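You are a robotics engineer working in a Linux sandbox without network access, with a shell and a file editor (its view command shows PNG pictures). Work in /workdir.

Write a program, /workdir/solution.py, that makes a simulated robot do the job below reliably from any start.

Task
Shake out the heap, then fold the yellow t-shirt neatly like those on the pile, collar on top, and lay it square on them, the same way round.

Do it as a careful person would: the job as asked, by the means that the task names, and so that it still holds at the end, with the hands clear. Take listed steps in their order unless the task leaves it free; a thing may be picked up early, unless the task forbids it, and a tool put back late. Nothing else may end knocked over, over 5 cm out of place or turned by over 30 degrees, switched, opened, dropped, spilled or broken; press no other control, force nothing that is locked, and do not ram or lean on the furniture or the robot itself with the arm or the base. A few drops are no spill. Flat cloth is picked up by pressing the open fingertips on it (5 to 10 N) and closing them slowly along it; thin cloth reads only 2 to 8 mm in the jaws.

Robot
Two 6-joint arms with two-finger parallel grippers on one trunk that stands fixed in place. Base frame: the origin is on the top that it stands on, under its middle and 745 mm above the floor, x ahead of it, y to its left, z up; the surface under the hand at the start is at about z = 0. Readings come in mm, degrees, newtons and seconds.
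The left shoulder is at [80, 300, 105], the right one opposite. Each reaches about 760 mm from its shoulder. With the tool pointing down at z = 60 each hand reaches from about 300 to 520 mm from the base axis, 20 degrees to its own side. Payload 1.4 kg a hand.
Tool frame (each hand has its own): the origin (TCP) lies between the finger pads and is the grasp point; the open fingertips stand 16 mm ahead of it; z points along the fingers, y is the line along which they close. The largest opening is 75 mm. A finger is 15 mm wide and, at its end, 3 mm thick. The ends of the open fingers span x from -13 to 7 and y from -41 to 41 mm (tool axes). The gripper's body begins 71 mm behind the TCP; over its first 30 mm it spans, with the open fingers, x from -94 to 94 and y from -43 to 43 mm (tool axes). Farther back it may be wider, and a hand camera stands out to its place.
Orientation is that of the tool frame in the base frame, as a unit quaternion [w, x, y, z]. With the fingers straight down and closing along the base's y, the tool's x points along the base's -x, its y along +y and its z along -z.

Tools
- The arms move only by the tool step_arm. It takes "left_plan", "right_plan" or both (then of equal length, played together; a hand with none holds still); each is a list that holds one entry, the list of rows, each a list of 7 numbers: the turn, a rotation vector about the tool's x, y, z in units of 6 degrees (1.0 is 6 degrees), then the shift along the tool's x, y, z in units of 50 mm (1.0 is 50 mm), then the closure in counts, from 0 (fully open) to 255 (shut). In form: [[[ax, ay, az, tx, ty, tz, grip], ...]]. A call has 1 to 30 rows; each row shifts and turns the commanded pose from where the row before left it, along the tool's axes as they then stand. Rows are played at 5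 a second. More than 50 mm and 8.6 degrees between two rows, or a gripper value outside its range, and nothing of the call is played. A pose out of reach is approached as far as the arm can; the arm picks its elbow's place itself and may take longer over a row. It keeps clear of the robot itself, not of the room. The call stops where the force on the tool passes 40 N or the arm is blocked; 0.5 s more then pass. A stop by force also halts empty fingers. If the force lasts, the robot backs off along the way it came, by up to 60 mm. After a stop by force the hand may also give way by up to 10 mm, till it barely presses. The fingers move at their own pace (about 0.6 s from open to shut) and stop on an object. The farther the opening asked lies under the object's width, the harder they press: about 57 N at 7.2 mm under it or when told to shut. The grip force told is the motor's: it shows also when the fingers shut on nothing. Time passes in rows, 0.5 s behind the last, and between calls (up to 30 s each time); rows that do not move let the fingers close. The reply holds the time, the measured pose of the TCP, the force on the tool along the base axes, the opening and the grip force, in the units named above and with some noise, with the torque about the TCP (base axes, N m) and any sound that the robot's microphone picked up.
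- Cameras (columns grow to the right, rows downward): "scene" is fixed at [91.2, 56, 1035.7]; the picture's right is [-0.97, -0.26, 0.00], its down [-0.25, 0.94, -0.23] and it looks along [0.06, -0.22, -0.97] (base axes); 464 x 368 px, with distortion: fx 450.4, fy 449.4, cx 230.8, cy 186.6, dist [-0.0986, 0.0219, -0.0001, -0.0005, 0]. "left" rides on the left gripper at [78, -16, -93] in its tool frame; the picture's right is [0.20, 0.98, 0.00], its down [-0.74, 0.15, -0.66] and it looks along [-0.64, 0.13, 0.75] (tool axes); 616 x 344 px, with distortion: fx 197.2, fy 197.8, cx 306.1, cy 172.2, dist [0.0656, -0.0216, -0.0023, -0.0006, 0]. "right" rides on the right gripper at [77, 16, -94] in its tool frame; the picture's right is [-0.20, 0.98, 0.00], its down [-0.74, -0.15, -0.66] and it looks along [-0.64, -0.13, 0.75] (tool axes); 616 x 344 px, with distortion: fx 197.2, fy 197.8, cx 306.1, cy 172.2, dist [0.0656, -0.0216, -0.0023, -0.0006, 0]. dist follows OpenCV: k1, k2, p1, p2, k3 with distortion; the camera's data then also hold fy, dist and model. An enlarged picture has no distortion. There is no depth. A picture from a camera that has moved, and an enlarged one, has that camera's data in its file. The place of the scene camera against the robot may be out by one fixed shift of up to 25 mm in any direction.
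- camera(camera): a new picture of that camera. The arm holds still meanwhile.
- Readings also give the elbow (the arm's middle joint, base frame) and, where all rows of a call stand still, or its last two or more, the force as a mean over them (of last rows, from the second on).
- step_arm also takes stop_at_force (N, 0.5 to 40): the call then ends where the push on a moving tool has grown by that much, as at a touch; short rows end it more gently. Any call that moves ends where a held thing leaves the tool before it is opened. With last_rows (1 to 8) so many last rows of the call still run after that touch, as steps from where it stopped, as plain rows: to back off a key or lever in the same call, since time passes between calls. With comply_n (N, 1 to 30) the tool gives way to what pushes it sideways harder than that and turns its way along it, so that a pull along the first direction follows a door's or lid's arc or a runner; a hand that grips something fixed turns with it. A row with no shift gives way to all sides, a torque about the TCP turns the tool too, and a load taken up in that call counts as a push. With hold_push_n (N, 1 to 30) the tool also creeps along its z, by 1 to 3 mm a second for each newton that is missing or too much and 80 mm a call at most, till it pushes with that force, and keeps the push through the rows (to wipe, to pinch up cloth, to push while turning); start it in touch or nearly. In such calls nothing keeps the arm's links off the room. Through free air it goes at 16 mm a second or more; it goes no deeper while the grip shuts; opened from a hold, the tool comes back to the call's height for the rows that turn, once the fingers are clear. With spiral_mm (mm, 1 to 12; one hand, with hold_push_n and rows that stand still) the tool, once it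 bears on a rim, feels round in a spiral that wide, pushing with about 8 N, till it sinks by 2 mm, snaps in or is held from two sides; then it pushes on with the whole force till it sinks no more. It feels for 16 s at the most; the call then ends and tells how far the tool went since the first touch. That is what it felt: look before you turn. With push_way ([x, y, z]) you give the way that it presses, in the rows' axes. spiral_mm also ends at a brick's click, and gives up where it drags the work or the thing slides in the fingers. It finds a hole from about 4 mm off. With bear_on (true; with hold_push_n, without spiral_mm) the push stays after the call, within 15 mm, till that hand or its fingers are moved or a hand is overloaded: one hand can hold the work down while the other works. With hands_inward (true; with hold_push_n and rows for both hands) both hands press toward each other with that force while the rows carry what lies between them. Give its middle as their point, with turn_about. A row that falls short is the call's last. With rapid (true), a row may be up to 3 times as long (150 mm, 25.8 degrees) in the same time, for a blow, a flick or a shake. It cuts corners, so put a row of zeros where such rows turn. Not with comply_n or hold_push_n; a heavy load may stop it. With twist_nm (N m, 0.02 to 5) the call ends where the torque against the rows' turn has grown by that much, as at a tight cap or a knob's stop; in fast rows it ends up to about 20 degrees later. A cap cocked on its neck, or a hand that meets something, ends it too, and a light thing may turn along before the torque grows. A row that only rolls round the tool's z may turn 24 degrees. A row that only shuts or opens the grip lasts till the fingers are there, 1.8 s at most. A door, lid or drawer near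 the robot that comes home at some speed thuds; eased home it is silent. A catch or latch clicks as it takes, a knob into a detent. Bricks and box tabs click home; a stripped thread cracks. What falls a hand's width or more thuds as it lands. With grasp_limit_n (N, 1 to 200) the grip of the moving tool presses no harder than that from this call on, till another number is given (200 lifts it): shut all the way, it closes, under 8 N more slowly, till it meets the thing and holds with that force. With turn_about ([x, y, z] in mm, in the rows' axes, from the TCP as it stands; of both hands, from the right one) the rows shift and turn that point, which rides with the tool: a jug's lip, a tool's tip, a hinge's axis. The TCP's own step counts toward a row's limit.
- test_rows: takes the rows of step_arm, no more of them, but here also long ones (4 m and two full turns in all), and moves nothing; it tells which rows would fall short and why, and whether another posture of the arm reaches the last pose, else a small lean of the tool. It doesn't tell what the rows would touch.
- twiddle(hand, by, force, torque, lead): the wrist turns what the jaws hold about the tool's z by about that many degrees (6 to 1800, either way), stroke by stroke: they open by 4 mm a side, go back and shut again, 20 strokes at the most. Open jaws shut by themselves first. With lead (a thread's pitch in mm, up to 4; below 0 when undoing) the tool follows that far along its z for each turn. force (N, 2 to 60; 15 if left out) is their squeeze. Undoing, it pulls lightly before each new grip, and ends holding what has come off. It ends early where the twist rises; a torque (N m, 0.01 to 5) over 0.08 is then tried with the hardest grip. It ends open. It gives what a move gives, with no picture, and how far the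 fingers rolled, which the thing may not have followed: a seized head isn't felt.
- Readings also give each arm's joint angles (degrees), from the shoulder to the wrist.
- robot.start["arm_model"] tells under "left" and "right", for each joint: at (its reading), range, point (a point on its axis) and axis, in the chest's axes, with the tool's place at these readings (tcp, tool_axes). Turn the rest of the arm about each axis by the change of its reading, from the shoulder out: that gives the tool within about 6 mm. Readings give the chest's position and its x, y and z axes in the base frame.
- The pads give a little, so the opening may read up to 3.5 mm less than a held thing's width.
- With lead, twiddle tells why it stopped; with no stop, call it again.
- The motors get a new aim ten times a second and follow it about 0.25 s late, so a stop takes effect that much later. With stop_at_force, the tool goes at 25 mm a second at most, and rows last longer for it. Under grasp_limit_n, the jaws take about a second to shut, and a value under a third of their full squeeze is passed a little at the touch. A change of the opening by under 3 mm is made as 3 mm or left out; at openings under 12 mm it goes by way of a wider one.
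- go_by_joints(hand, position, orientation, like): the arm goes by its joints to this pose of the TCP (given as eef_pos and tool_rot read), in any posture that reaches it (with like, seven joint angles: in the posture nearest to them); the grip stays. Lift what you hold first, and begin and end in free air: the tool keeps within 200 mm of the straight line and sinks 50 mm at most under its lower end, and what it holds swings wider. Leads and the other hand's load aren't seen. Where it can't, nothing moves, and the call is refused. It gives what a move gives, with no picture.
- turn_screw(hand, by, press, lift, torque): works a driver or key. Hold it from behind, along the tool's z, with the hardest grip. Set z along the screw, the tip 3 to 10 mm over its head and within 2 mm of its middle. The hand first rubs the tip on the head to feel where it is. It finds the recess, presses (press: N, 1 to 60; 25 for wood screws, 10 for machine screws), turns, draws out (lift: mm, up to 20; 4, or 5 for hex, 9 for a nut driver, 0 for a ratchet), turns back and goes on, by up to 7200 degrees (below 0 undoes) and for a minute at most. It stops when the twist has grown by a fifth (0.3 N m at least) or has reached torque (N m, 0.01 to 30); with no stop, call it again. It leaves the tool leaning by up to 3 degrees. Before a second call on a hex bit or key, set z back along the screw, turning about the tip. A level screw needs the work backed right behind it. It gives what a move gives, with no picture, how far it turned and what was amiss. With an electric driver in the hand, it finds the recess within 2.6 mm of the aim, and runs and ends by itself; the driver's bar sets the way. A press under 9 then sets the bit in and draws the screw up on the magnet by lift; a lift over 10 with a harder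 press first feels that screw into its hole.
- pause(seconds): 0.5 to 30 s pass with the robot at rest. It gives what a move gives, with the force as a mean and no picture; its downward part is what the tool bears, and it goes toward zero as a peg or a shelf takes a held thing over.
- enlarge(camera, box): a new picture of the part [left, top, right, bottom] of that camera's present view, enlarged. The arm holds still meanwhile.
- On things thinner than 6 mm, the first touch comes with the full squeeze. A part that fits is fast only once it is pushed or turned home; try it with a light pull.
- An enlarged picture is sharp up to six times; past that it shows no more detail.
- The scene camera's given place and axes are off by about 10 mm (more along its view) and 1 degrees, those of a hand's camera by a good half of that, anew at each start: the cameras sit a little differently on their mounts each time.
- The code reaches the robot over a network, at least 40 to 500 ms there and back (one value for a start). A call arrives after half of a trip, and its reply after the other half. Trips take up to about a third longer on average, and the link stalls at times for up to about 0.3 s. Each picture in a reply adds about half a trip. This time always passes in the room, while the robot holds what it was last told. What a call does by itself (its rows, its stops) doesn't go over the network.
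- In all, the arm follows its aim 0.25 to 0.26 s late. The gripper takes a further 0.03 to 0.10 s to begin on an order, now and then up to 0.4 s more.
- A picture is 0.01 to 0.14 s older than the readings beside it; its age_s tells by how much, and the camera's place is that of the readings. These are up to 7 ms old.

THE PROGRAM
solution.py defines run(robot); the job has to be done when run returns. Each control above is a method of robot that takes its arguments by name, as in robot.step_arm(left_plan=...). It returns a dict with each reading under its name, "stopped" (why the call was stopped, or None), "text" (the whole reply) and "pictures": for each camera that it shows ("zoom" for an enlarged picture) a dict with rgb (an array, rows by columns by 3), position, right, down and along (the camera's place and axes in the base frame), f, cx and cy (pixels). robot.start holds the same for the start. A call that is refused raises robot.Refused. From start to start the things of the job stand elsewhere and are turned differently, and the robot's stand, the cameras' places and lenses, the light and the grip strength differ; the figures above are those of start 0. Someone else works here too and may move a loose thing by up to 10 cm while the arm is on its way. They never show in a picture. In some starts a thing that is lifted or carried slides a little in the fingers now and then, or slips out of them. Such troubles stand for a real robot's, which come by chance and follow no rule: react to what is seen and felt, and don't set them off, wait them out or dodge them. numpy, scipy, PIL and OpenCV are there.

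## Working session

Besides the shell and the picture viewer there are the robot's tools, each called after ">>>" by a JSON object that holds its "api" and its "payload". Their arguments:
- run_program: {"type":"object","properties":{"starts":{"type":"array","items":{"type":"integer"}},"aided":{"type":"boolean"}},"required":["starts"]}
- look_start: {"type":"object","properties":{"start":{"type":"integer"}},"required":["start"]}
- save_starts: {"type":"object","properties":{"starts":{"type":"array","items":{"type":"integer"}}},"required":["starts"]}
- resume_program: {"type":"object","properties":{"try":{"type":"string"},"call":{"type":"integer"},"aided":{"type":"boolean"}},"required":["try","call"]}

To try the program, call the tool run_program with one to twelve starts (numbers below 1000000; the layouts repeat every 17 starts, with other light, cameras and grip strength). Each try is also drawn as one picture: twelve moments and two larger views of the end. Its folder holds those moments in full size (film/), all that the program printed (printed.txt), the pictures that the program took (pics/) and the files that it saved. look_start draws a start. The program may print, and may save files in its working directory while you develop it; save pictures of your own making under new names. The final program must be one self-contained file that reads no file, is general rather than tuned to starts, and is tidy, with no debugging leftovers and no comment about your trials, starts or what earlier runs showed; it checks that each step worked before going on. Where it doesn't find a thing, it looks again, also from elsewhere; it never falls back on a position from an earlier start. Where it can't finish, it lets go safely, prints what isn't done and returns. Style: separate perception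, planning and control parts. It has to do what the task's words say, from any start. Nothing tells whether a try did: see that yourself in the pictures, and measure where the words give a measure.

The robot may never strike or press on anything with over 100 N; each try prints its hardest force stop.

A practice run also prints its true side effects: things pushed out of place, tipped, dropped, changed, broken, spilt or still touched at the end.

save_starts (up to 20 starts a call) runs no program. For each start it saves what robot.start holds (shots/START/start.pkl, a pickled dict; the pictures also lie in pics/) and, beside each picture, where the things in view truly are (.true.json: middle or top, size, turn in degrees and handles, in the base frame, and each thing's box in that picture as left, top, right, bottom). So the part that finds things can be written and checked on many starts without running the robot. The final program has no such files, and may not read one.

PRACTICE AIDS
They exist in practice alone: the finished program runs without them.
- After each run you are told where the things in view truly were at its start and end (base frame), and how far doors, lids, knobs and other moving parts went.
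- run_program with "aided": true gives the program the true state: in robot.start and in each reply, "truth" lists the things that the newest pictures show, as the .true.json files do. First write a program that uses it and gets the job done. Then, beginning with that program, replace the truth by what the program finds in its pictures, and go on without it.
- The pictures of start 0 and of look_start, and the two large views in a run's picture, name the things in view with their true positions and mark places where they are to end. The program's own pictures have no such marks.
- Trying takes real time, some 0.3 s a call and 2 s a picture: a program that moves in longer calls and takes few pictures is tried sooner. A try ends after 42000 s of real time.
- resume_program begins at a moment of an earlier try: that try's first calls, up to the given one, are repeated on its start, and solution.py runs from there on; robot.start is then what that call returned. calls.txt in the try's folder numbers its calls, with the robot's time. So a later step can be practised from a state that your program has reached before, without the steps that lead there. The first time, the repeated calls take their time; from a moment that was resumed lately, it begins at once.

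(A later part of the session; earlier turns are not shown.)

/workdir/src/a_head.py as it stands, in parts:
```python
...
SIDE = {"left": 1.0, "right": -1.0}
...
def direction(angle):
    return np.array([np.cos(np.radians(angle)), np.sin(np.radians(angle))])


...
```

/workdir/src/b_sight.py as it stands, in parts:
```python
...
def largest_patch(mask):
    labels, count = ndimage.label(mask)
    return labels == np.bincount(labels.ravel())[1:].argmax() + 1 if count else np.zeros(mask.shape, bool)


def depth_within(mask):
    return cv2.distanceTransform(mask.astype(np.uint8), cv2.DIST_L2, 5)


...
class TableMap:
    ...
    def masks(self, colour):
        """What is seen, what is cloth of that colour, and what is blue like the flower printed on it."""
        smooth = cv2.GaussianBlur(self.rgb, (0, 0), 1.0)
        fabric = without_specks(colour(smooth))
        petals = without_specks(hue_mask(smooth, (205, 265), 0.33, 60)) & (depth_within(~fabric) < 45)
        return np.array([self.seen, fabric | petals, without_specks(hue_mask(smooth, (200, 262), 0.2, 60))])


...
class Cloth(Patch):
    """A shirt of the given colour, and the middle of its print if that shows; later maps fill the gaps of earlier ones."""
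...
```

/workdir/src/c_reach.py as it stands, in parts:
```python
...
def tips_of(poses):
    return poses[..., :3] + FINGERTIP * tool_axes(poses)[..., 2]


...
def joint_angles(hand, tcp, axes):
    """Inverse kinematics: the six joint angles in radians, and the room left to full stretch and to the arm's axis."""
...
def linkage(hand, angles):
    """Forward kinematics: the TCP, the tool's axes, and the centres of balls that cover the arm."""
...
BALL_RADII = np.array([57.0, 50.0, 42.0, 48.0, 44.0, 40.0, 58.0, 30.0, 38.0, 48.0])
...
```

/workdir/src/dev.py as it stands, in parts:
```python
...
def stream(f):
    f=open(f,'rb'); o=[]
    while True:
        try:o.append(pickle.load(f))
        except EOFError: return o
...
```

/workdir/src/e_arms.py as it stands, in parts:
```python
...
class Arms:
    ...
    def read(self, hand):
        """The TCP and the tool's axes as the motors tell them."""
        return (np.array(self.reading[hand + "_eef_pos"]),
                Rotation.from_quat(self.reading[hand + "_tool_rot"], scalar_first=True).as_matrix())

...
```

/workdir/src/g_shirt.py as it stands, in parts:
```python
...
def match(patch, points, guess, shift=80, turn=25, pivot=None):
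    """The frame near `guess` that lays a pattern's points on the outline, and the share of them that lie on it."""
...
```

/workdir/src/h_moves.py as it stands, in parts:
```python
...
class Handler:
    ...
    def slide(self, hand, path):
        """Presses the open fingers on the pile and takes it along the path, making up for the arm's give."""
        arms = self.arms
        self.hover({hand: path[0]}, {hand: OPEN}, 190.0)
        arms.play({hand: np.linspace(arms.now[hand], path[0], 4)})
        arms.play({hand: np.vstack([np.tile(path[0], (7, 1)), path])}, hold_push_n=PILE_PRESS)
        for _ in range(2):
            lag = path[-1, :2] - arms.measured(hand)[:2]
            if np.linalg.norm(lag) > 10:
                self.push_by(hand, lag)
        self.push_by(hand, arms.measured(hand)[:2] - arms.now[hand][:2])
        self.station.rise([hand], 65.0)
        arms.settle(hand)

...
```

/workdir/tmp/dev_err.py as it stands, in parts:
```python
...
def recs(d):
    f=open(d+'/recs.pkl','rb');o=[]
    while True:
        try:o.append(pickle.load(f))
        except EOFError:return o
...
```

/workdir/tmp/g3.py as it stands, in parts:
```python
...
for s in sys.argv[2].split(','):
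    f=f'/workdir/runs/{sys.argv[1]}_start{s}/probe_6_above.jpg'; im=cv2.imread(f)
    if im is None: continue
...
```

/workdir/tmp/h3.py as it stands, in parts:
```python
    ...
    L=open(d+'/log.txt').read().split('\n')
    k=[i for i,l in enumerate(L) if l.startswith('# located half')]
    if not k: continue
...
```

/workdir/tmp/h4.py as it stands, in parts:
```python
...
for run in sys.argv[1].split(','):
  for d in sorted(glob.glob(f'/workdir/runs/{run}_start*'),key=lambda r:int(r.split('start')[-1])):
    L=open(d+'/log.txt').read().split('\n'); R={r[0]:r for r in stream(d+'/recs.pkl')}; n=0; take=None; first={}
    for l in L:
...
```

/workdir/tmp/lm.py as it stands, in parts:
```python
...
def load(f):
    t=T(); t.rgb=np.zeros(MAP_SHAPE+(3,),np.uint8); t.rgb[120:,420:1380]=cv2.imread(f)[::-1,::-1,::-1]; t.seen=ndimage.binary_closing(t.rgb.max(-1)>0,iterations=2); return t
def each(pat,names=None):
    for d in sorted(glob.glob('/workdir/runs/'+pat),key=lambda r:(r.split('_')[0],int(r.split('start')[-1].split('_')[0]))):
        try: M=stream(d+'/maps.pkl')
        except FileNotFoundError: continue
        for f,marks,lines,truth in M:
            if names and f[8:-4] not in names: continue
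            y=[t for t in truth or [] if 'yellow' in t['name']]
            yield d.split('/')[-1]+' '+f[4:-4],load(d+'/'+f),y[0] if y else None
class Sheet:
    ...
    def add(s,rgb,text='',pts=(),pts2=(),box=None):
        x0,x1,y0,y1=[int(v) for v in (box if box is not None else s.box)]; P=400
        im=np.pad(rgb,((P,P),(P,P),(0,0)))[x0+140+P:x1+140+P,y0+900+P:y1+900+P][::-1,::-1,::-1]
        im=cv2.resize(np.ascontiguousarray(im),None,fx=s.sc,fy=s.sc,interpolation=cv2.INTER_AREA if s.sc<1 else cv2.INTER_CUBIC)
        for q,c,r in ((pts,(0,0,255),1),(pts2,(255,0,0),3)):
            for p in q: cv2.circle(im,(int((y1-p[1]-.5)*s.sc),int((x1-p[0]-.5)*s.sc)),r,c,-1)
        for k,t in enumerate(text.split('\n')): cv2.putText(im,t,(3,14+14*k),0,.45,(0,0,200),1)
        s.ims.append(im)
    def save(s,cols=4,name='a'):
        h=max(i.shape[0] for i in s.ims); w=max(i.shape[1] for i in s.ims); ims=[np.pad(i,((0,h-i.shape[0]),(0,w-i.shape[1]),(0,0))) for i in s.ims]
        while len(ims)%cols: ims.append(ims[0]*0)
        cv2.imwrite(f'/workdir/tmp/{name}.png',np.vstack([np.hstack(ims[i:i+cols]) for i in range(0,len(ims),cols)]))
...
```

```bash
cd /workdir
cd runs/025_start2; grep -n "^# take\|^# opened" log.txt | tail -2 | cut -c1-330; grep -B5 "hand on the other arm" log.txt | head -8 | cut -c1-300; cd /workdir/tmp; python maps.py 025_start8 side,hem,p1 5 .6
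```

```text
274:# take {'left': array([466.6, 198.4,  16.2,  -4.1,   3.4,  -8.3]), 'right': array([175.3, 129.3,  16.6, -31.1, -14.4,  -0.7])} {'left': array([435.1, -42.6,  29.7,  -4.1,  27.9,  -2. ]), 'right': array([166.2,  39.2,  27. ,  22.9,  -2.2,  36. ])}
288:# opened 48 [2.1, 2.6]
# opened 48 [2.1, 2.6]
248 camera real=2952 t=None camera=left TRUE own=[[151, -8, 6], [138, 37, 7], [448, -39, 22], [446, 19, 19]] neck=[535, -10, 2] open=0.45 top=39.0
249 camera real=2958 t=None camera=right TRUE own=[[151, -8, 6], [138, 37, 7], [448, -39, 22], [446, 19, 19]] neck=[535, -10, 2] open=0.45 top=39.0
250 step_arm real=2974 t=340.4 left_plan=3 right_plan=3 | l [427.5, -82.3, 76.0] F=[-2, 1, -2] gap=50.2 | r [192.3, 4.2, 84.9] F=[1, 1, 0] gap=50.7
251 step_arm real=2979 t=342.1 left_plan=9 right_plan=9 rapid=True | l [483.1, -61.7, 175.4] F=[0, 1, 0] gap=50.4 | r [241.8, -52.0, 143.1] F=[-1, -2, -2] gap=50.7 STOP stopped in row 5 (right hand): the force on the tool passed its limit at 45 N (the reading
# Setback stopped in row 5 (right hand): the force on the tool passed its limit at 45 N (the readings are from after the stop) (hand on the other arm); the commanded pose is now the measured one
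--
  File "/workdir/src/f_station.py", line 28, in travel
```

View /workdir/tmp/a.png

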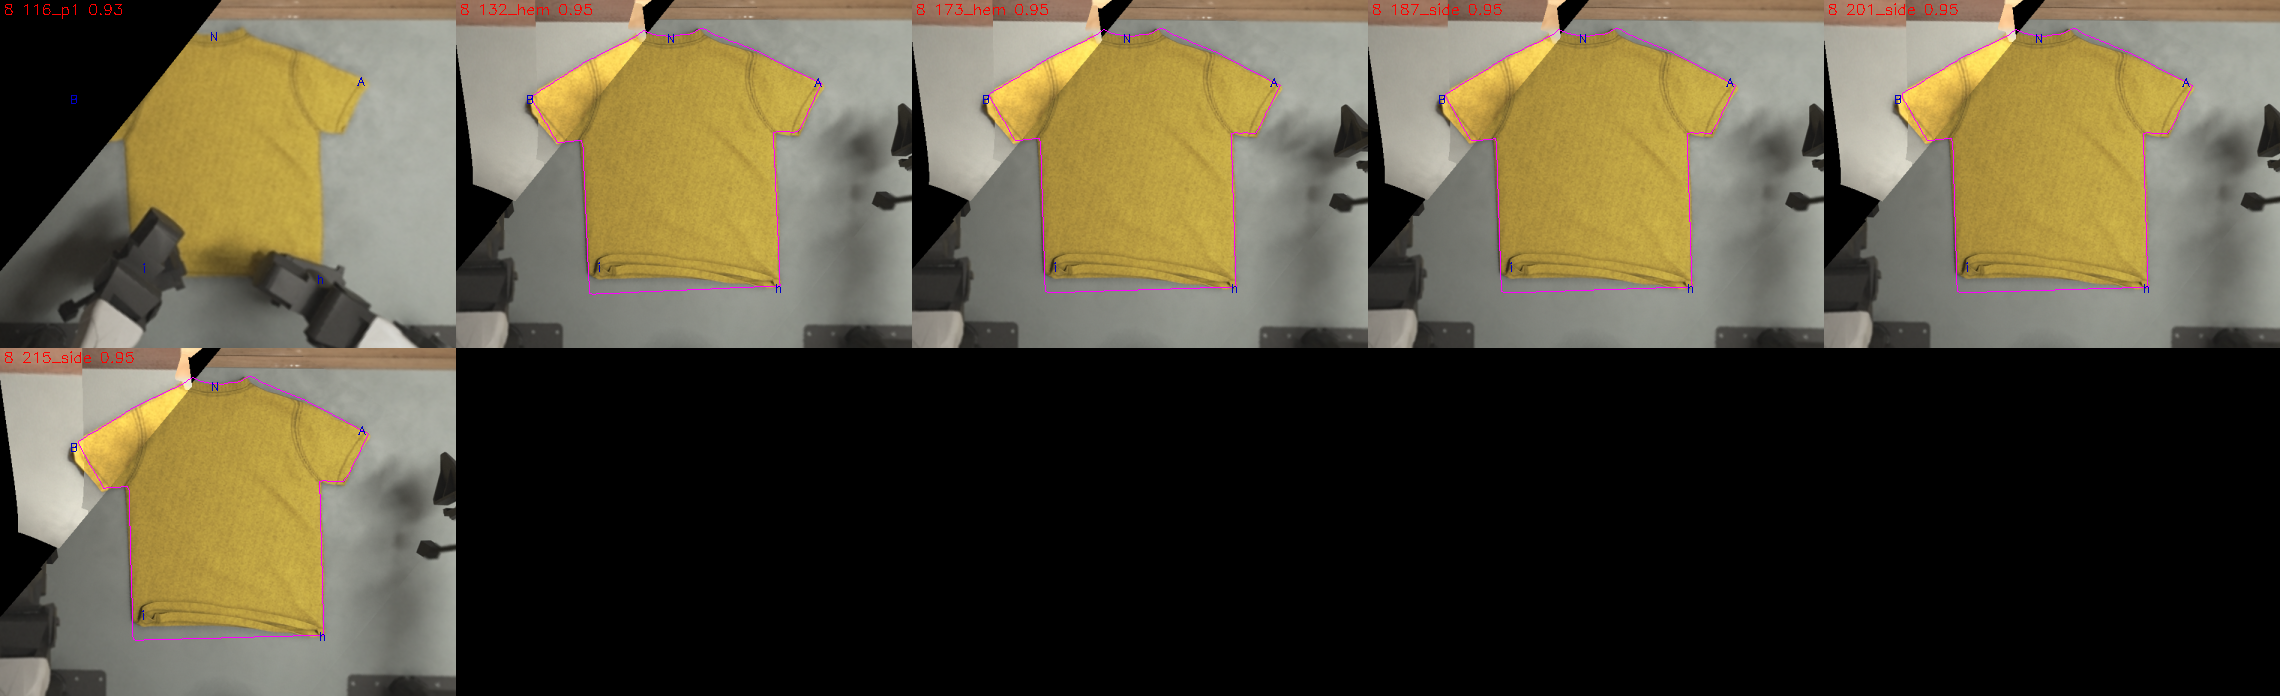

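```bash
cd /workdir/tmp && cat > h5.py <<'E'
from lm import *
S=Sheet(.5,(60,700,-420,420))
for name,t,y in each('025_start*',('p1','p2','p3')):
    m=t.masks(yellow)[1]; big=largest_patch(m); 
    print(name,m.sum(),big.sum(),(m&~big).sum())
    if name.startswith('025_start8') or (m&~big).sum()>6000:
        im=t.rgb.copy(); im[m&(depth_within(m)<3)]=(255,0,255); S.add(im,name)
S.save(4)
E
python h5.py; ls ../runs/025_start8/pics 2>/dev/null | head -3
```

```text
025_start0 118_p1 120970 120970 0
025_start0 176_p2 59083 49921 9162
025_start0 198_p3 33914 27553 6361
025_start2 109_p1 91980 90530 1450
025_start2 139_p1 101716 100609 1107
025_start2 166_p1 130569 130413 156
025_start2 224_p2 51169 41544 9625
025_start2 246_p3 34488 26696 7792
025_start3 110_p1 124918 122232 2686
025_start3 174_p2 94526 94344 182
025_start3 195_p3 60098 59596 502
025_start4 114_p1 117734 114844 2890
025_start4 173_p2 85384 85384 0
025_start4 196_p3 51845 51755 90
025_start5 119_p1 126894 126863 31
025_start5 177_p2 60018 58961 1057
025_start5 199_p3 34616 25507 9109
025_start6 112_p1 127152 124226 2926
025_start6 179_p1 128009 125085 2924
025_start6 205_p2 98666 98621 45
025_start6 228_p3 55550 55393 157
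025_start7 114_p1 116880 113775 3105
025_start7 179_p2 83810 83536 274
025_start7 205_p3 53455 52339 1116
025_start8 116_p1 120636 118547 2089
025_start9 116_p1 115684 112685 2999
025_start9 174_p2 90914 90914 0
025_start9 196_p3 58155 58155 0
025_start11 124_p1 123797 121540 2257
025_start11 182_p2 68506 58623 9883
025_start11 205_p3 34434 27674 6760
025_start14 115_p1 125369 121774 3595
025_start14 180_p2 91724 90827 897
025_start14 205_p3 55592 54223 1369
025_start15 110_p1 128667 128570 97
025_start15 167_p2 60868 59990 878
025_start15 189_p3 32724 18274 14450
```

View /workdir/tmp/a.png

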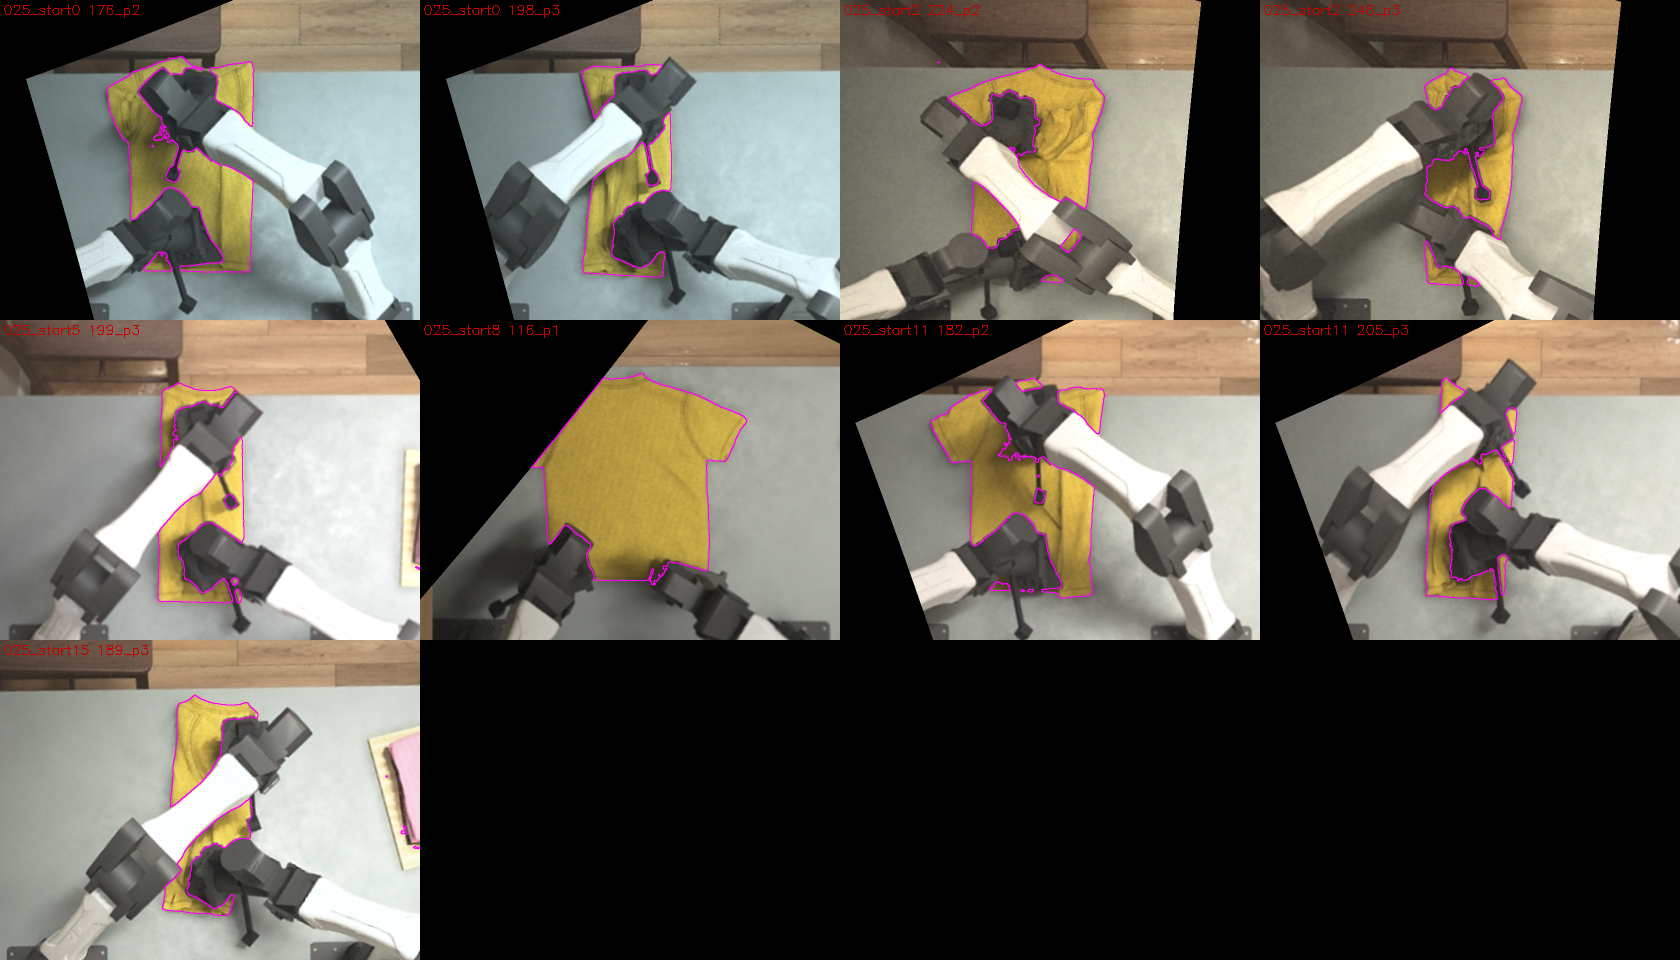

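```bash
cd /workdir/tmp && cat > h6.py <<'E'
from lm import *
from c_reach import *
R={r[0]:r for r in stream('/workdir/runs/025_start2/recs.pkl')}
def tool(r,h): return np.array(r[h+'_eef_pos']),Rotation.from_quat(r[h+'_tool_rot'],scalar_first=True).as_matrix()
T={h:tool(R[250][3],h) for h in SIDE}
def gaps(T):
    B={h:linkage(h,joint_angles(h,*T[h])[0])[2] for h in SIDE}
    G=np.linalg.norm(B['left'][:,None]-B['right'],axis=-1)-BALL_RADII[:,None]-BALL_RADII
    k=np.argsort(G,axis=None)[:3]; return [(round(G.flat[i]),*map(int,np.unravel_index(i,G.shape))) for i in k],{h:np.degrees(joint_angles(h,*T[h])[0]).round() for h in SIDE}
print(gaps(T))
for k in range(9):
    for h in SIDE:
        row=np.array(R[251][2][h+'_plan'][0][k]); p,a=T[h]; T[h]=(p+a@row[3:6]*50,a@Rotation.from_rotvec(row[:3]*6,degrees=True).as_matrix())
    print(k+1,T['left'][0],T['right'][0],*gaps(T))
T={h:tool(R[251][3],h) for h in SIDE}; print(*gaps(T)); print(R[251][3]['text'][:1500])
E
python h6.py
```

```text
([(21, 7, 6), (26, 2, 4), (37, 3, 4)], {'left': array([-48.,  50.,  45.,  64.,  17., -45.]), 'right': array([ 51.,  -8., 131.,  21.,  22.,  38.])})
1 [427.7 -82.7 129.3] [191.8   4.  127.8] [(28, 7, 6), (43, 2, 4), (61, 3, 4)] {'left': array([-47.,  48.,  38.,  69.,  12., -44.]), 'right': array([ 55., -15., 127.,  28.,  13.,  39.])}
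2 [427.6  -6.9 130.1] [239.4 -55.5 128.6] [(30, 7, 6), (30, 7, 8), (90, 3, 4)] {'left': array([-40.,  36.,  56.,  66.,   9., -39.]), 'right': array([ 44., -18., 125.,  36.,  11.,  30.])}
3 [428.8  46.  132. ] [272.4 -96.2 128.9] [(68, 7, 8), (79, 7, 6), (93, 4, 4)] {'left': array([-41.,  36.,  57.,  73.,  27., -39.]), 'right': array([ 36., -19., 125.,  38.,   8.,  24.])}
4 [430.7  82.4 132.6] [ 295.7 -124.7  128.8] [(79, 4, 6), (79, 4, 4), (90, 5, 6)] {'left': array([-44.,  29.,  73.,  64.,  47., -39.]), 'right': array([ 31., -20., 126.,  37.,   5.,  21.])}
5 [432.4 120.2 130.3] [ 320.6 -154.9  128.6] [(94, 4, 6), (110, 4, 4), (115, 4, 8)] {'left': array([-45.,  15., 103.,  29.,  61., -26.]), 'right': array([ 25., -22., 128.,  33.,   3.,  16.])}
6 [433.2 167.6 125.1] [ 352.2 -193.   128.3] [(222, 4, 6), (237, 4, 4), (242, 5, 6)] {'left': array([-36.,  -3., 133., -10.,  46., -10.]), 'right': array([ 18., -23., 131.,  26.,   1.,  11.])}
7 [433.1 234.3 122.8] [ 397.1 -246.8  127.9] [(376, 6, 6), (385, 4, 6), (390, 6, 8)] {'left': array([-16., -15., 142., -11.,  16.,  -9.]), 'right': array([  8., -21., 136.,  11.,  -0.,   5.])}
8 [434.3 313.1 122.6] [ 450.4 -310.8  127.3] [(482, 0, 0), (496, 1, 0), (500, 0, 1)] {'left': array([  2., -18., 143., -11.,   1.,  -2.]), 'right': array([ -2., -14., 141., -13.,   1.,  -0.])}
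9 [434.1 313.1 112.7] [ 450.6 -310.9  117.2] [(483, 0, 0), (496, 1, 0), (500, 0, 1)] {'left': array([  2., -16., 144., -13.,   1.,  -2.]), 'right': array([ -2., -13., 143., -16.,   1.,  -0.])}
[(30, 7, 6), (61, 7, 8), (71, 7, 4)] {'left': array([-43.,  34.,  59.,  48.,  21., -66.]), 'right': array([ 38., -18., 126.,  33.,  24.,  19.])}
time_s: 342.1
left_eef_pos: [483.1, -61.7, 175.4]
left_tool_rot: [0.334, -0.245, 0.893, -0.173]
left_contact_force: [0.0, 1.0, 0.5]
left_ft_torque: [-0.05, -0.07, 0.03]
left_finger_gap: 50.4
left_grip_force: 0.0
left_joint angles: [42.8, 33.6, 0.0, 59.0, 47.4, 110.8, 65.8]
left_elbow: [182.1, 186.9, 325.0]
right_eef_pos: [241.8, -52.0, 143.1]
right_tool_rot: [0.192, -0.225, 0.896, 0.332]
right_contact_force: [-1.0, -1.7, -1.9]
right_ft_torque: [0.03, -0.02, 0.04]
right_finger_gap: 50.7
right_grip_force: 0.1
right_joint angles: [38.3, -18.0, 0.0, 125.6, 33.2, 65.5, 18.9]
right_elbow: [11.1, -338.1, 356.1]
left joints allow a turn about the tool's z of: [130.0, -50.0]
right joints allow a turn about the tool's z of: [100.0, -140.0]
chest position: [0.0, 0.1, 105.0]
chest axes: [[1.0, 0.0001, 0.0], [-0.0001, 1.0, 0.0], [0.0, 0.0, 1.0]]
stops so far: 1, the hardest at 45 N
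stopped in row 5 (right hand): the force on the tool passed its limit at 45 N (the readings are from after the stop) (hand on the other arm); the commanded pose is now the measured one
```

```bash
cd /workdir/tmp && cat > h7.py <<'E'
from lm import *
import re
S=Sheet(1.25)
rows=[[],[]]
for s in sys.argv[2].split(','):
    d=f'/workdir/runs/{sys.argv[1]}_start{s}'; M=stream(d+'/maps.pkl'); L=open(d+'/log.txt').read().split('\n')
    k=[i for i,l in enumerate(L) if l.startswith('# located half')][0]; j=max(i for i in range(k) if L[i].startswith('# take'))
    a,b=[eval(t.replace('array','np.array')) for t in L[j][7:].replace('} {','}|{').split('|')]
    from c_reach import *
    i=[i for i,m in enumerate(M) if 'half' in m[0]][0]
    for r,m,P in ((0,M[i-2],a),(1,M[i],b)):
        pts=[tips_of(p)[:2] for p in P.values()]; c=np.mean(pts,0)+(0,-30 if r==0 else 40)
        line=[tips_of(p)[:2]+t*direction(p[3]+90) for p in P.values() for t in range(-30,31,4)]
        rows[r].append((load(d+'/'+m[0]).rgb,s,line,pts,(c[0]-125,c[0]+125,c[1]-115,c[1]+115)))
for r in rows:
    for a in r: S.add(*a)
S.save(len(rows[0]))
E
python h7.py 025 3,4,6,7,9,14
```

```text
(no output)
```

View /workdir/tmp/a.png

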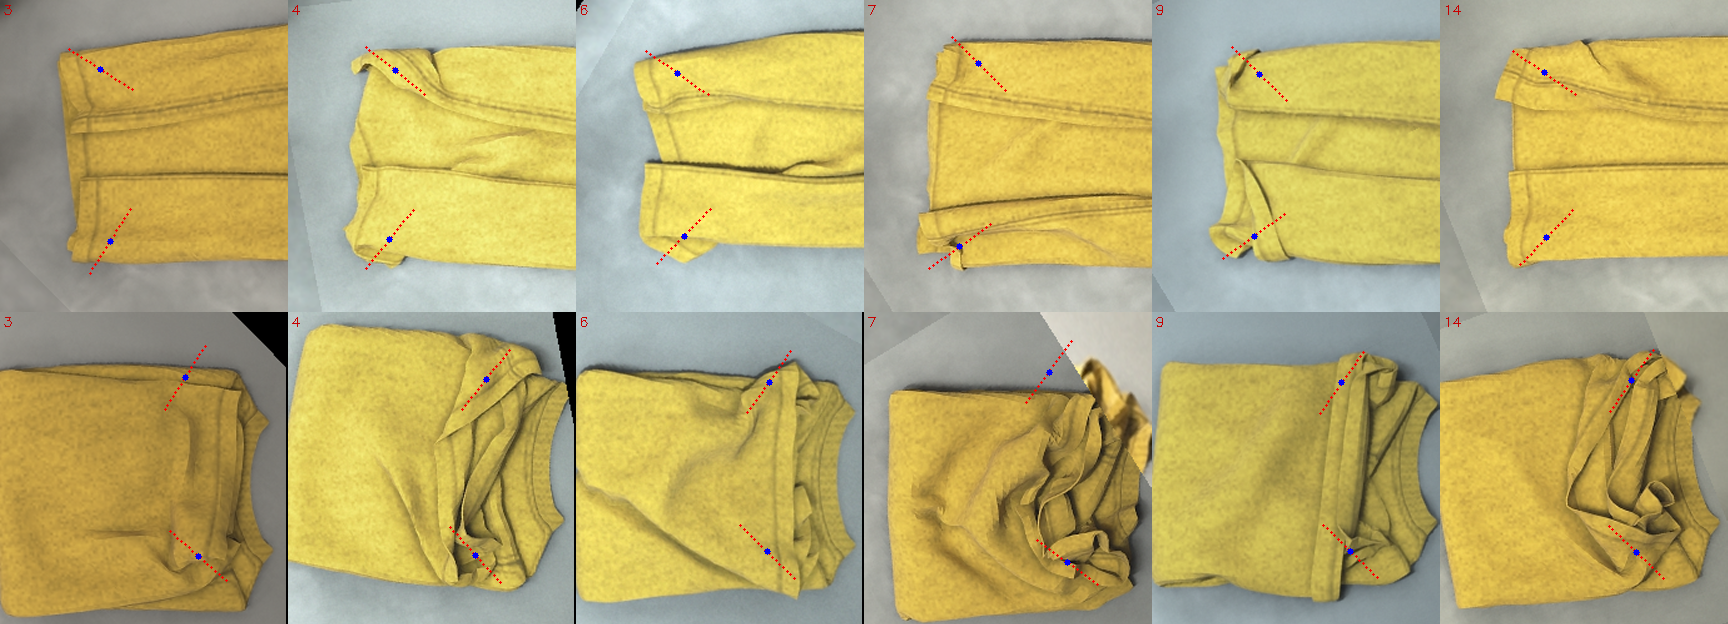

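```bash
cd /workdir/tmp; cat > h8.py <<'E'
import sys,glob,re; from lm import *
for run in sys.argv[1].split(','):
  for d in sorted(glob.glob(f'/workdir/runs/{run}_start*'),key=lambda r:int(r.split('start')[-1])):
    L=open(d+'/log.txt').read().split('\n'); o=''
    for l in L:
        if re.match(r'# (pile \[|back|margins)',l):
            T={t[0]:np.array(t[1:]) for t in eval(l[l.index("[('"):])} if "[('" in l else {}
            if 'oar' in T and 'pin' in T and 'gre' in T: o+=f"\n     {l[2:6]} board {T['oar']} gre {T['gre']-T['oar']} pin {T['pin']-T['gre']}"
        if 'hold_push_n' in l and l[0].isdigit(): o+=' F'+re.search(r'F=(\[.*?\])',l)[1].replace(' ','')
    if o: print(d[-12:],o)
E
python h8.py 022,025
```

```text
s/022_start1 
     pile board [ 382. -603.  108.] gre [-6. -4. -2.] pin [ 9. 10.  3.] F[0,-10,24] F[1,-8,23] F[5,-6,24] F[8,-4,23] F[0,0,18] F[-2,7,17] F[-2,5,18] F[-3,8,18] F[-2,4,17]
     back board [ 403. -599.  116.] gre [-4.  2. -1.] pin [6. 4. 3.] F[5,6,20] F[8,3,20] F[8,1,18] F[0,4,22]
     back board [ 360. -624.  116.] gre [-4.  2. -1.] pin [7. 4. 3.] F[-6,-4,21] F[-4,-7,20] F[-2,-6,18] F[-4,2,19]
     back board [ 368. -610.  116.] gre [-4.  2. -1.] pin [7. 4. 3.]
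s/022_start2 
     pile board [ 310. -538.   66.] gre [-3. -2. -1.] pin [9. 5. 2.] F[0,-8,18] F[1,-8,22] F[-1,-1,18]
     pile board [ 351. -279.   81.] gre [-1. 18.  0.] pin [10. -1.  2.]
     marg board [ 351. -279.   81.] gre [-1. 18.  0.] pin [10. -1.  2.]
     marg board [ 351. -279.   81.] gre [-1. 18.  0.] pin [10. -1.  2.] F[2,6,17] F[1,8,17] F[0,1,20]
     back board [ 302. -537.   73.] gre [ 0. 14.  0.] pin [10.  1.  2.]
s/022_start6 
     pile board [185. 571. -60.] gre [ 3. -2. -1.] pin [-5. -5.  2.] F[-3,7,22] F[-2,6,17] F[-4,7,19] F[2,0,20]
     pile board [403. 214. -78.] gre [ 6.  6. -2.] pin [ -3. -18.   2.]
     marg board [403. 214. -78.] gre [ 6.  6. -2.] pin [ -3. -18.   2.]
     marg board [403. 214. -78.] gre [ 7.  6. -2.] pin [ -4. -18.   2.] F[2,-8,18] F[9,-2,23] F[10,1,20] F[7,2,19] F[3,-3,22]
     back board [195. 584. -71.] gre [ 5.  2. -1.] pin [  0. -13.   2.]
s/022_start7 
     pile board [175. 670. -70.] gre [ 6.  2. -2.] pin [-9. -9.  3.] F[-2,7,21] F[-2,6,14] F[0,8,19] F[-2,-1,17]
     pile board [442. 198. -86.] gre [ 7.  3. -1.] pin [-11.  -9.   2.]
     marg board [442. 198. -86.] gre [ 7.  3. -2.] pin [-11.  -9.   3.]
     marg board [442. 198. -86.] gre [ 7.  3. -2.] pin [-11.  -9.   3.] F[2,-9,20] F[8,-3,23] F[7,3,23] F[6,6,23] F[-1,-1,25]
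     back board [195. 692. -82.] gre [ 7.  6. -1.] pin [-10. -12.   2.] F[7,-2,22] F[9,0,22] F[8,1,21] F[1,-2,20]
     back board [183. 690. -82.] gre [ 7.  6. -1.] pin [-11. -12.   2.] F[1,-1,23] F[4,1,19] F[5,3,18] F[-1,-4,22]
     back board [183. 690. -82.] gre [ 7.  6. -1.] pin [-11. -12.   2.]
s/022_start9 
     pile board [  61.  586. -106.] gre [ 3. -3. -1.] pin [-9.  0.  3.] F[-4,7,23] F[-2,6,22] F[0,-1,23]
     pile board [392. 227. -94.] gre [39. -1. -1.] pin [-9. -1.  3.]
     marg board [392. 227. -94.] gre [39. -1. -1.] pin [-9. -1.  3.]
     marg board [392. 227. -94.] gre [39. -1. -1.] pin [-9. -1.  3.] F[4,-7,20] F[11,0,30] F[9,4,28] F[1,2,22]
     back board [  32.  600. -101.] gre [38. -8. -1.] pin [-9.  2.  3.]
/022_start10 
     pile board [101. 608. -93.] gre [ 5. -3. -1.] pin [-10.  -1.   2.] F[-4,7,25] F[-2,8,20] F[-3,9,23] F[3,-1,22]
     pile board [420. 175. -95.] gre [ 5. -6. -2.] pin [-9.  1.  3.]
     marg board [420. 175. -95.] gre [ 5. -6. -2.] pin [-9.  1.  3.]
     marg board [420. 175. -95.] gre [ 5. -6. -2.] pin [-9.  1.  3.] F[1,-7,14] F[9,2,25] F[8,5,26] F[8,7,24] F[2,-2,14]
     back board [121. 616. -93.] gre [ 5. -3. -1.] pin [-10.  -2.   3.]
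/022_start12 
     pile board [ 327. -563.   83.] gre [-4.  6. -2.] pin [10. -2.  3.] F[-2,-6,18] F[-2,-8,18] F[-1,-2,19]
     pile board [ 379. -255.   85.] gre [-5.  5. -1.] pin [11.  0.  2.]
     marg board [ 379. -255.   85.] gre [-5.  5. -1.] pin [10.  0.  2.]
     marg board [ 379. -255.   85.] gre [-5.  5. -1.] pin [10.  0.  2.] F[2,9,24] F[0,8,18] F[-2,8,16] F[0,2,21]
     back board [ 330. -564.   83.] gre [-5.  7. -2.] pin [10. -2.  3.]
/022_start15 
     pile board [ 390. -460.  104.] gre [-6. -7. -2.] pin [10. 12.  3.] F[1,-8,22] F[3,-8,19] F[-2,-3,16]
     pile board [ 371. -282.   96.] gre [-7. -4. -2.] pin [13. 14.  2.]
     marg board [ 371. -282.   96.] gre [-7. -4. -2.] pin [13. 14.  3.]
     marg board [ 371. -282.   96.] gre [-7. -4. -2.] pin [13. 14.  3.] F[-1,7,19] F[0,8,21] F[-2,-1,19]
     back board [ 395. -455.  102.] gre [-6. -6. -1.] pin [11. 16.  2.]
/022_start16 
     pile board [154. 582. -97.] gre [ 5. -7. -1.] pin [-10.   3.   2.] F[-3,8,26] F[-4,8,24] F[-3,7,25] F[-2,0,18]
     pile board [368. 197. -97.] gre [ 36. -11.  -1.] pin [ 0. -1.  3.]
     marg board [368. 197. -97.] gre [ 36. -11.  -1.] pin [ 0. -1.  3.]
     marg board [368. 197. -97.] gre [ 36. -11.  -1.] pin [ 0. -1.  3.] F[1,-8,17] F[9,-2,22] F[8,4,26] F[3,-4,23]
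     back board [130. 605. -95.] gre [37. -9. -1.] pin [ 0. -1.  3.]
s/025_start0 
     pile board [ 341. -633.  103.] gre [-6. -7. -1.] pin [10. 13.  3.] F[1,-8,22] F[-1,-8,23] F[3,-8,23] F[6,-8,22] F[0,0,15]
     pile board [ 380. -243.   89.] gre [-5.  1. -1.] pin [10.  4.  2.]
     marg board [ 380. -243.   89.] gre [-5.  1. -1.] pin [10.  4.  2.]
s/025_start3 
     pile board [100. 540. -93.] gre [ 4. -3. -2.] pin [-10.  -1.   3.] F[-3,8,23] F[-4,6,19] F[-5,8,22] F[1,0,21]
     pile board [408. 165. -94.] gre [ 5. -5. -1.] pin [-10.   0.   2.]
     marg board [408. 165. -94.] gre [ 5. -5. -1.] pin [-10.   0.   2.]
s/025_start4 
     pile board [ 81. 583. -93.] gre [ 5. -3. -2.] pin [-10.  -1.   3.] F[-3,6,23] F[-4,6,20] F[0,0,22]
     pile board [383. 186. -92.] gre [18. -3. -1.] pin [ 8. -5.  3.]
     marg board [383. 186. -92.] gre [18. -3. -1.] pin [ 8. -5.  3.]
s/025_start6 
     pile board [185. 571. -60.] gre [ 3. -2. -1.] pin [-5. -5.  2.] F[-3,8,23] F[-2,8,24] F[-5,6,20] F[0,0,18]
     pile board [405. 147. -79.] gre [ 7.  6. -2.] pin [ -9. -14.   3.]
     marg board [405. 147. -79.] gre [ 7.  6. -2.] pin [ -9. -14.   3.]
s/025_start7 
     pile board [175. 670. -70.] gre [ 6.  2. -2.] pin [-9. -9.  3.] F[-2,6,21] F[-2,6,20] F[-2,7,20] F[-1,-4,20]
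     pile board [411.  88. -90.] gre [ 5. -1. -1.] pin [-9. -5.  2.]
     marg board [409.  85. -89.] gre [ 6.  0. -1.] pin [-13. -10.   4.]
s/025_start9  F[-5,7,25] F[-4,7,21] F[-4,10,25] F[-4,8,22] F[-1,3,18]
     pile board [395. 125. -95.] gre [38. -2. -1.] pin [-5. -1.  3.]
     marg board [395. 125. -95.] gre [38. -1. -1.] pin [-5. -1.  3.]
/025_start14 
     pile board [ 73. 580. -91.] gre [ 5. -1. -2.] pin [-10.  -3.   3.] F[-5,5,22] F[-4,8,23] F[-3,10,25] F[0,2,17]
     pile board [409. 159. -94.] gre [ 5. -5. -2.] pin [-10.  -1.   3.]
     marg board [409. 159. -94.] gre [ 5. -5. -2.] pin [-10.  -1.   3.]
/025_start15 
     pile board [ 390. -460.  104.] gre [-6. -7. -2.] pin [10. 12.  3.] F[0,-7,19] F[3,-8,22] F[-2,-4,17]
     pile board [ 368. -245.   93.] gre [-7. -2. -1.] pin [12.  8.  2.]
     marg board [ 369. -245.   93.] gre [-8. -2. -1.] pin [13.  8.  2.]
```

```bash
cd /workdir/tmp; grep -n "Setback\|print of" ../runs/022_start1/log.txt | cut -c1-200 | head -4; cat > h9.py <<'E'
from lm import *
o=[]
for run in ('021','022','025'):
  for name,t,y in each(run+'_start*',('pile','top','hem','cuff')):
    col=pink if 'pile' in name else yellow
    try: c=Cloth([t],col)
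    except Setback as e: print(name,e); continue
    sm=cv2.GaussianBlur(t.rgb,(0,0),1.0); hsv=cv2.cvtColor(sm.astype(np.float32),cv2.COLOR_RGB2HSV)
    b=largest_patch(c.mask&(sm[...,2].astype(int)>sm[...,0]+5)&(c.inside>10)); old=largest_patch(t.masks(col)[2]&c.mask)
    if b.sum()>300 or c.flower is not None: o.append((np.median(hsv[b][:,1]),name,int(b.sum()),int(old.sum()),np.median(hsv[b],0),np.median(sm[c.mask],0),c.area))
o.sort(key=lambda r:r[0])
for r in o[:10]+o[-2:]: print(r[1:])
print(sorted((r[3],r[2],r[1]) for r in o)[:8])
E
python h9.py
```

```text
288:# Setback the shirt does not come to lie flat
580:    raise Setback("the print of the folded shirt does not show")
581:a_head.Setback: the print of the folded shirt does not show
627:    raise Setback("the pile is not quite back in its place")
021_start0 247_pile the pink shirt is not in view
021_start1 250_pile the pink shirt is not in view
021_start7 247_pile the pink shirt is not in view
021_start12 259_pile the pink shirt is not in view
022_start1 450_pile the pink shirt is not in view
022_start7 256_pile the pink shirt is not in view
022_start9 244_pile the pink shirt is not in view
022_start10 259_pile the pink shirt is not in view
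022_start12 266_pile the pink shirt is not in view
022_start16 243_pile the pink shirt is not in view
025_start0 229_pile the pink shirt is not in view
025_start4 227_pile the pink shirt is not in view
025_start7 252_pile the pink shirt is not in view
025_start9 234_pile the pink shirt is not in view
025_start14 249_pile the pink shirt is not in view
('022_start15 236_pile', 12548, 3023, array([338.2,   0.1, 255. ], dtype=float32), array([254., 214., 231.]), 23907.0)
('022_start15 246_pile', 15395, 3299, array([334.1,   0.1, 251. ], dtype=float32), array([251., 212., 229.]), 37697.0)
('025_start15 216_pile', 16225, 2995, array([336.7,   0.1, 255. ], dtype=float32), array([254., 215., 232.]), 23962.0)
('025_start15 226_pile', 14761, 3246, array([334.7,   0.2, 251. ], dtype=float32), array([250., 210., 228.]), 37180.0)
('021_start5 234_pile', 5502, 1081, array([339.3,   0.2, 253. ], dtype=float32), array([249., 190., 212.]), 16354.0)
('022_start10 273_pile', 8482, 3329, array([328. ,   0.2, 252. ], dtype=float32), array([249., 185., 220.]), 37061.0)
('021_start6 257_pile', 6222, 3246, array([336.4,   0.3, 254. ], dtype=float32), array([233., 168., 197.]), 34611.0)
('021_start1 261_pile', 8486, 3173, array([333.8,   0.3, 254. ], dtype=float32), array([249., 181., 210.]), 34929.0)
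('022_start2 236_pile', 8810, 3108, array([355. ,   0.3, 252. ], dtype=float32), array([217., 154., 172.]), 35050.0)
('021_start5 282_top', 3318, 2762, array([231.4,   0.4, 218. ], dtype=float32), array([230., 205., 108.]), 42364.0)
('021_start2 053_cuff', 7063, 1392, array([ 46.8,   0.6, 252. ], dtype=float32), array([236., 196.,  80.]), 104960.0)
('025_start2 052_cuff', 2670, 1280, array([ 46.8,   0.6, 253. ], dtype=float32), array([236., 197.,  80.]), 103422.0)
[(0, 1468, '025_start8 132_hem'), (0, 1759, '025_start8 173_hem'), (0, 4729, '025_start2 211_hem'), (0, 4799, '025_start2 176_hem'), (0, 6379, '022_start2 159_hem'), (0, 6717, '022_start2 124_hem'), (0, 10360, '022_start15 266_top'), (0, 11901, '022_start15 286_top')]
```

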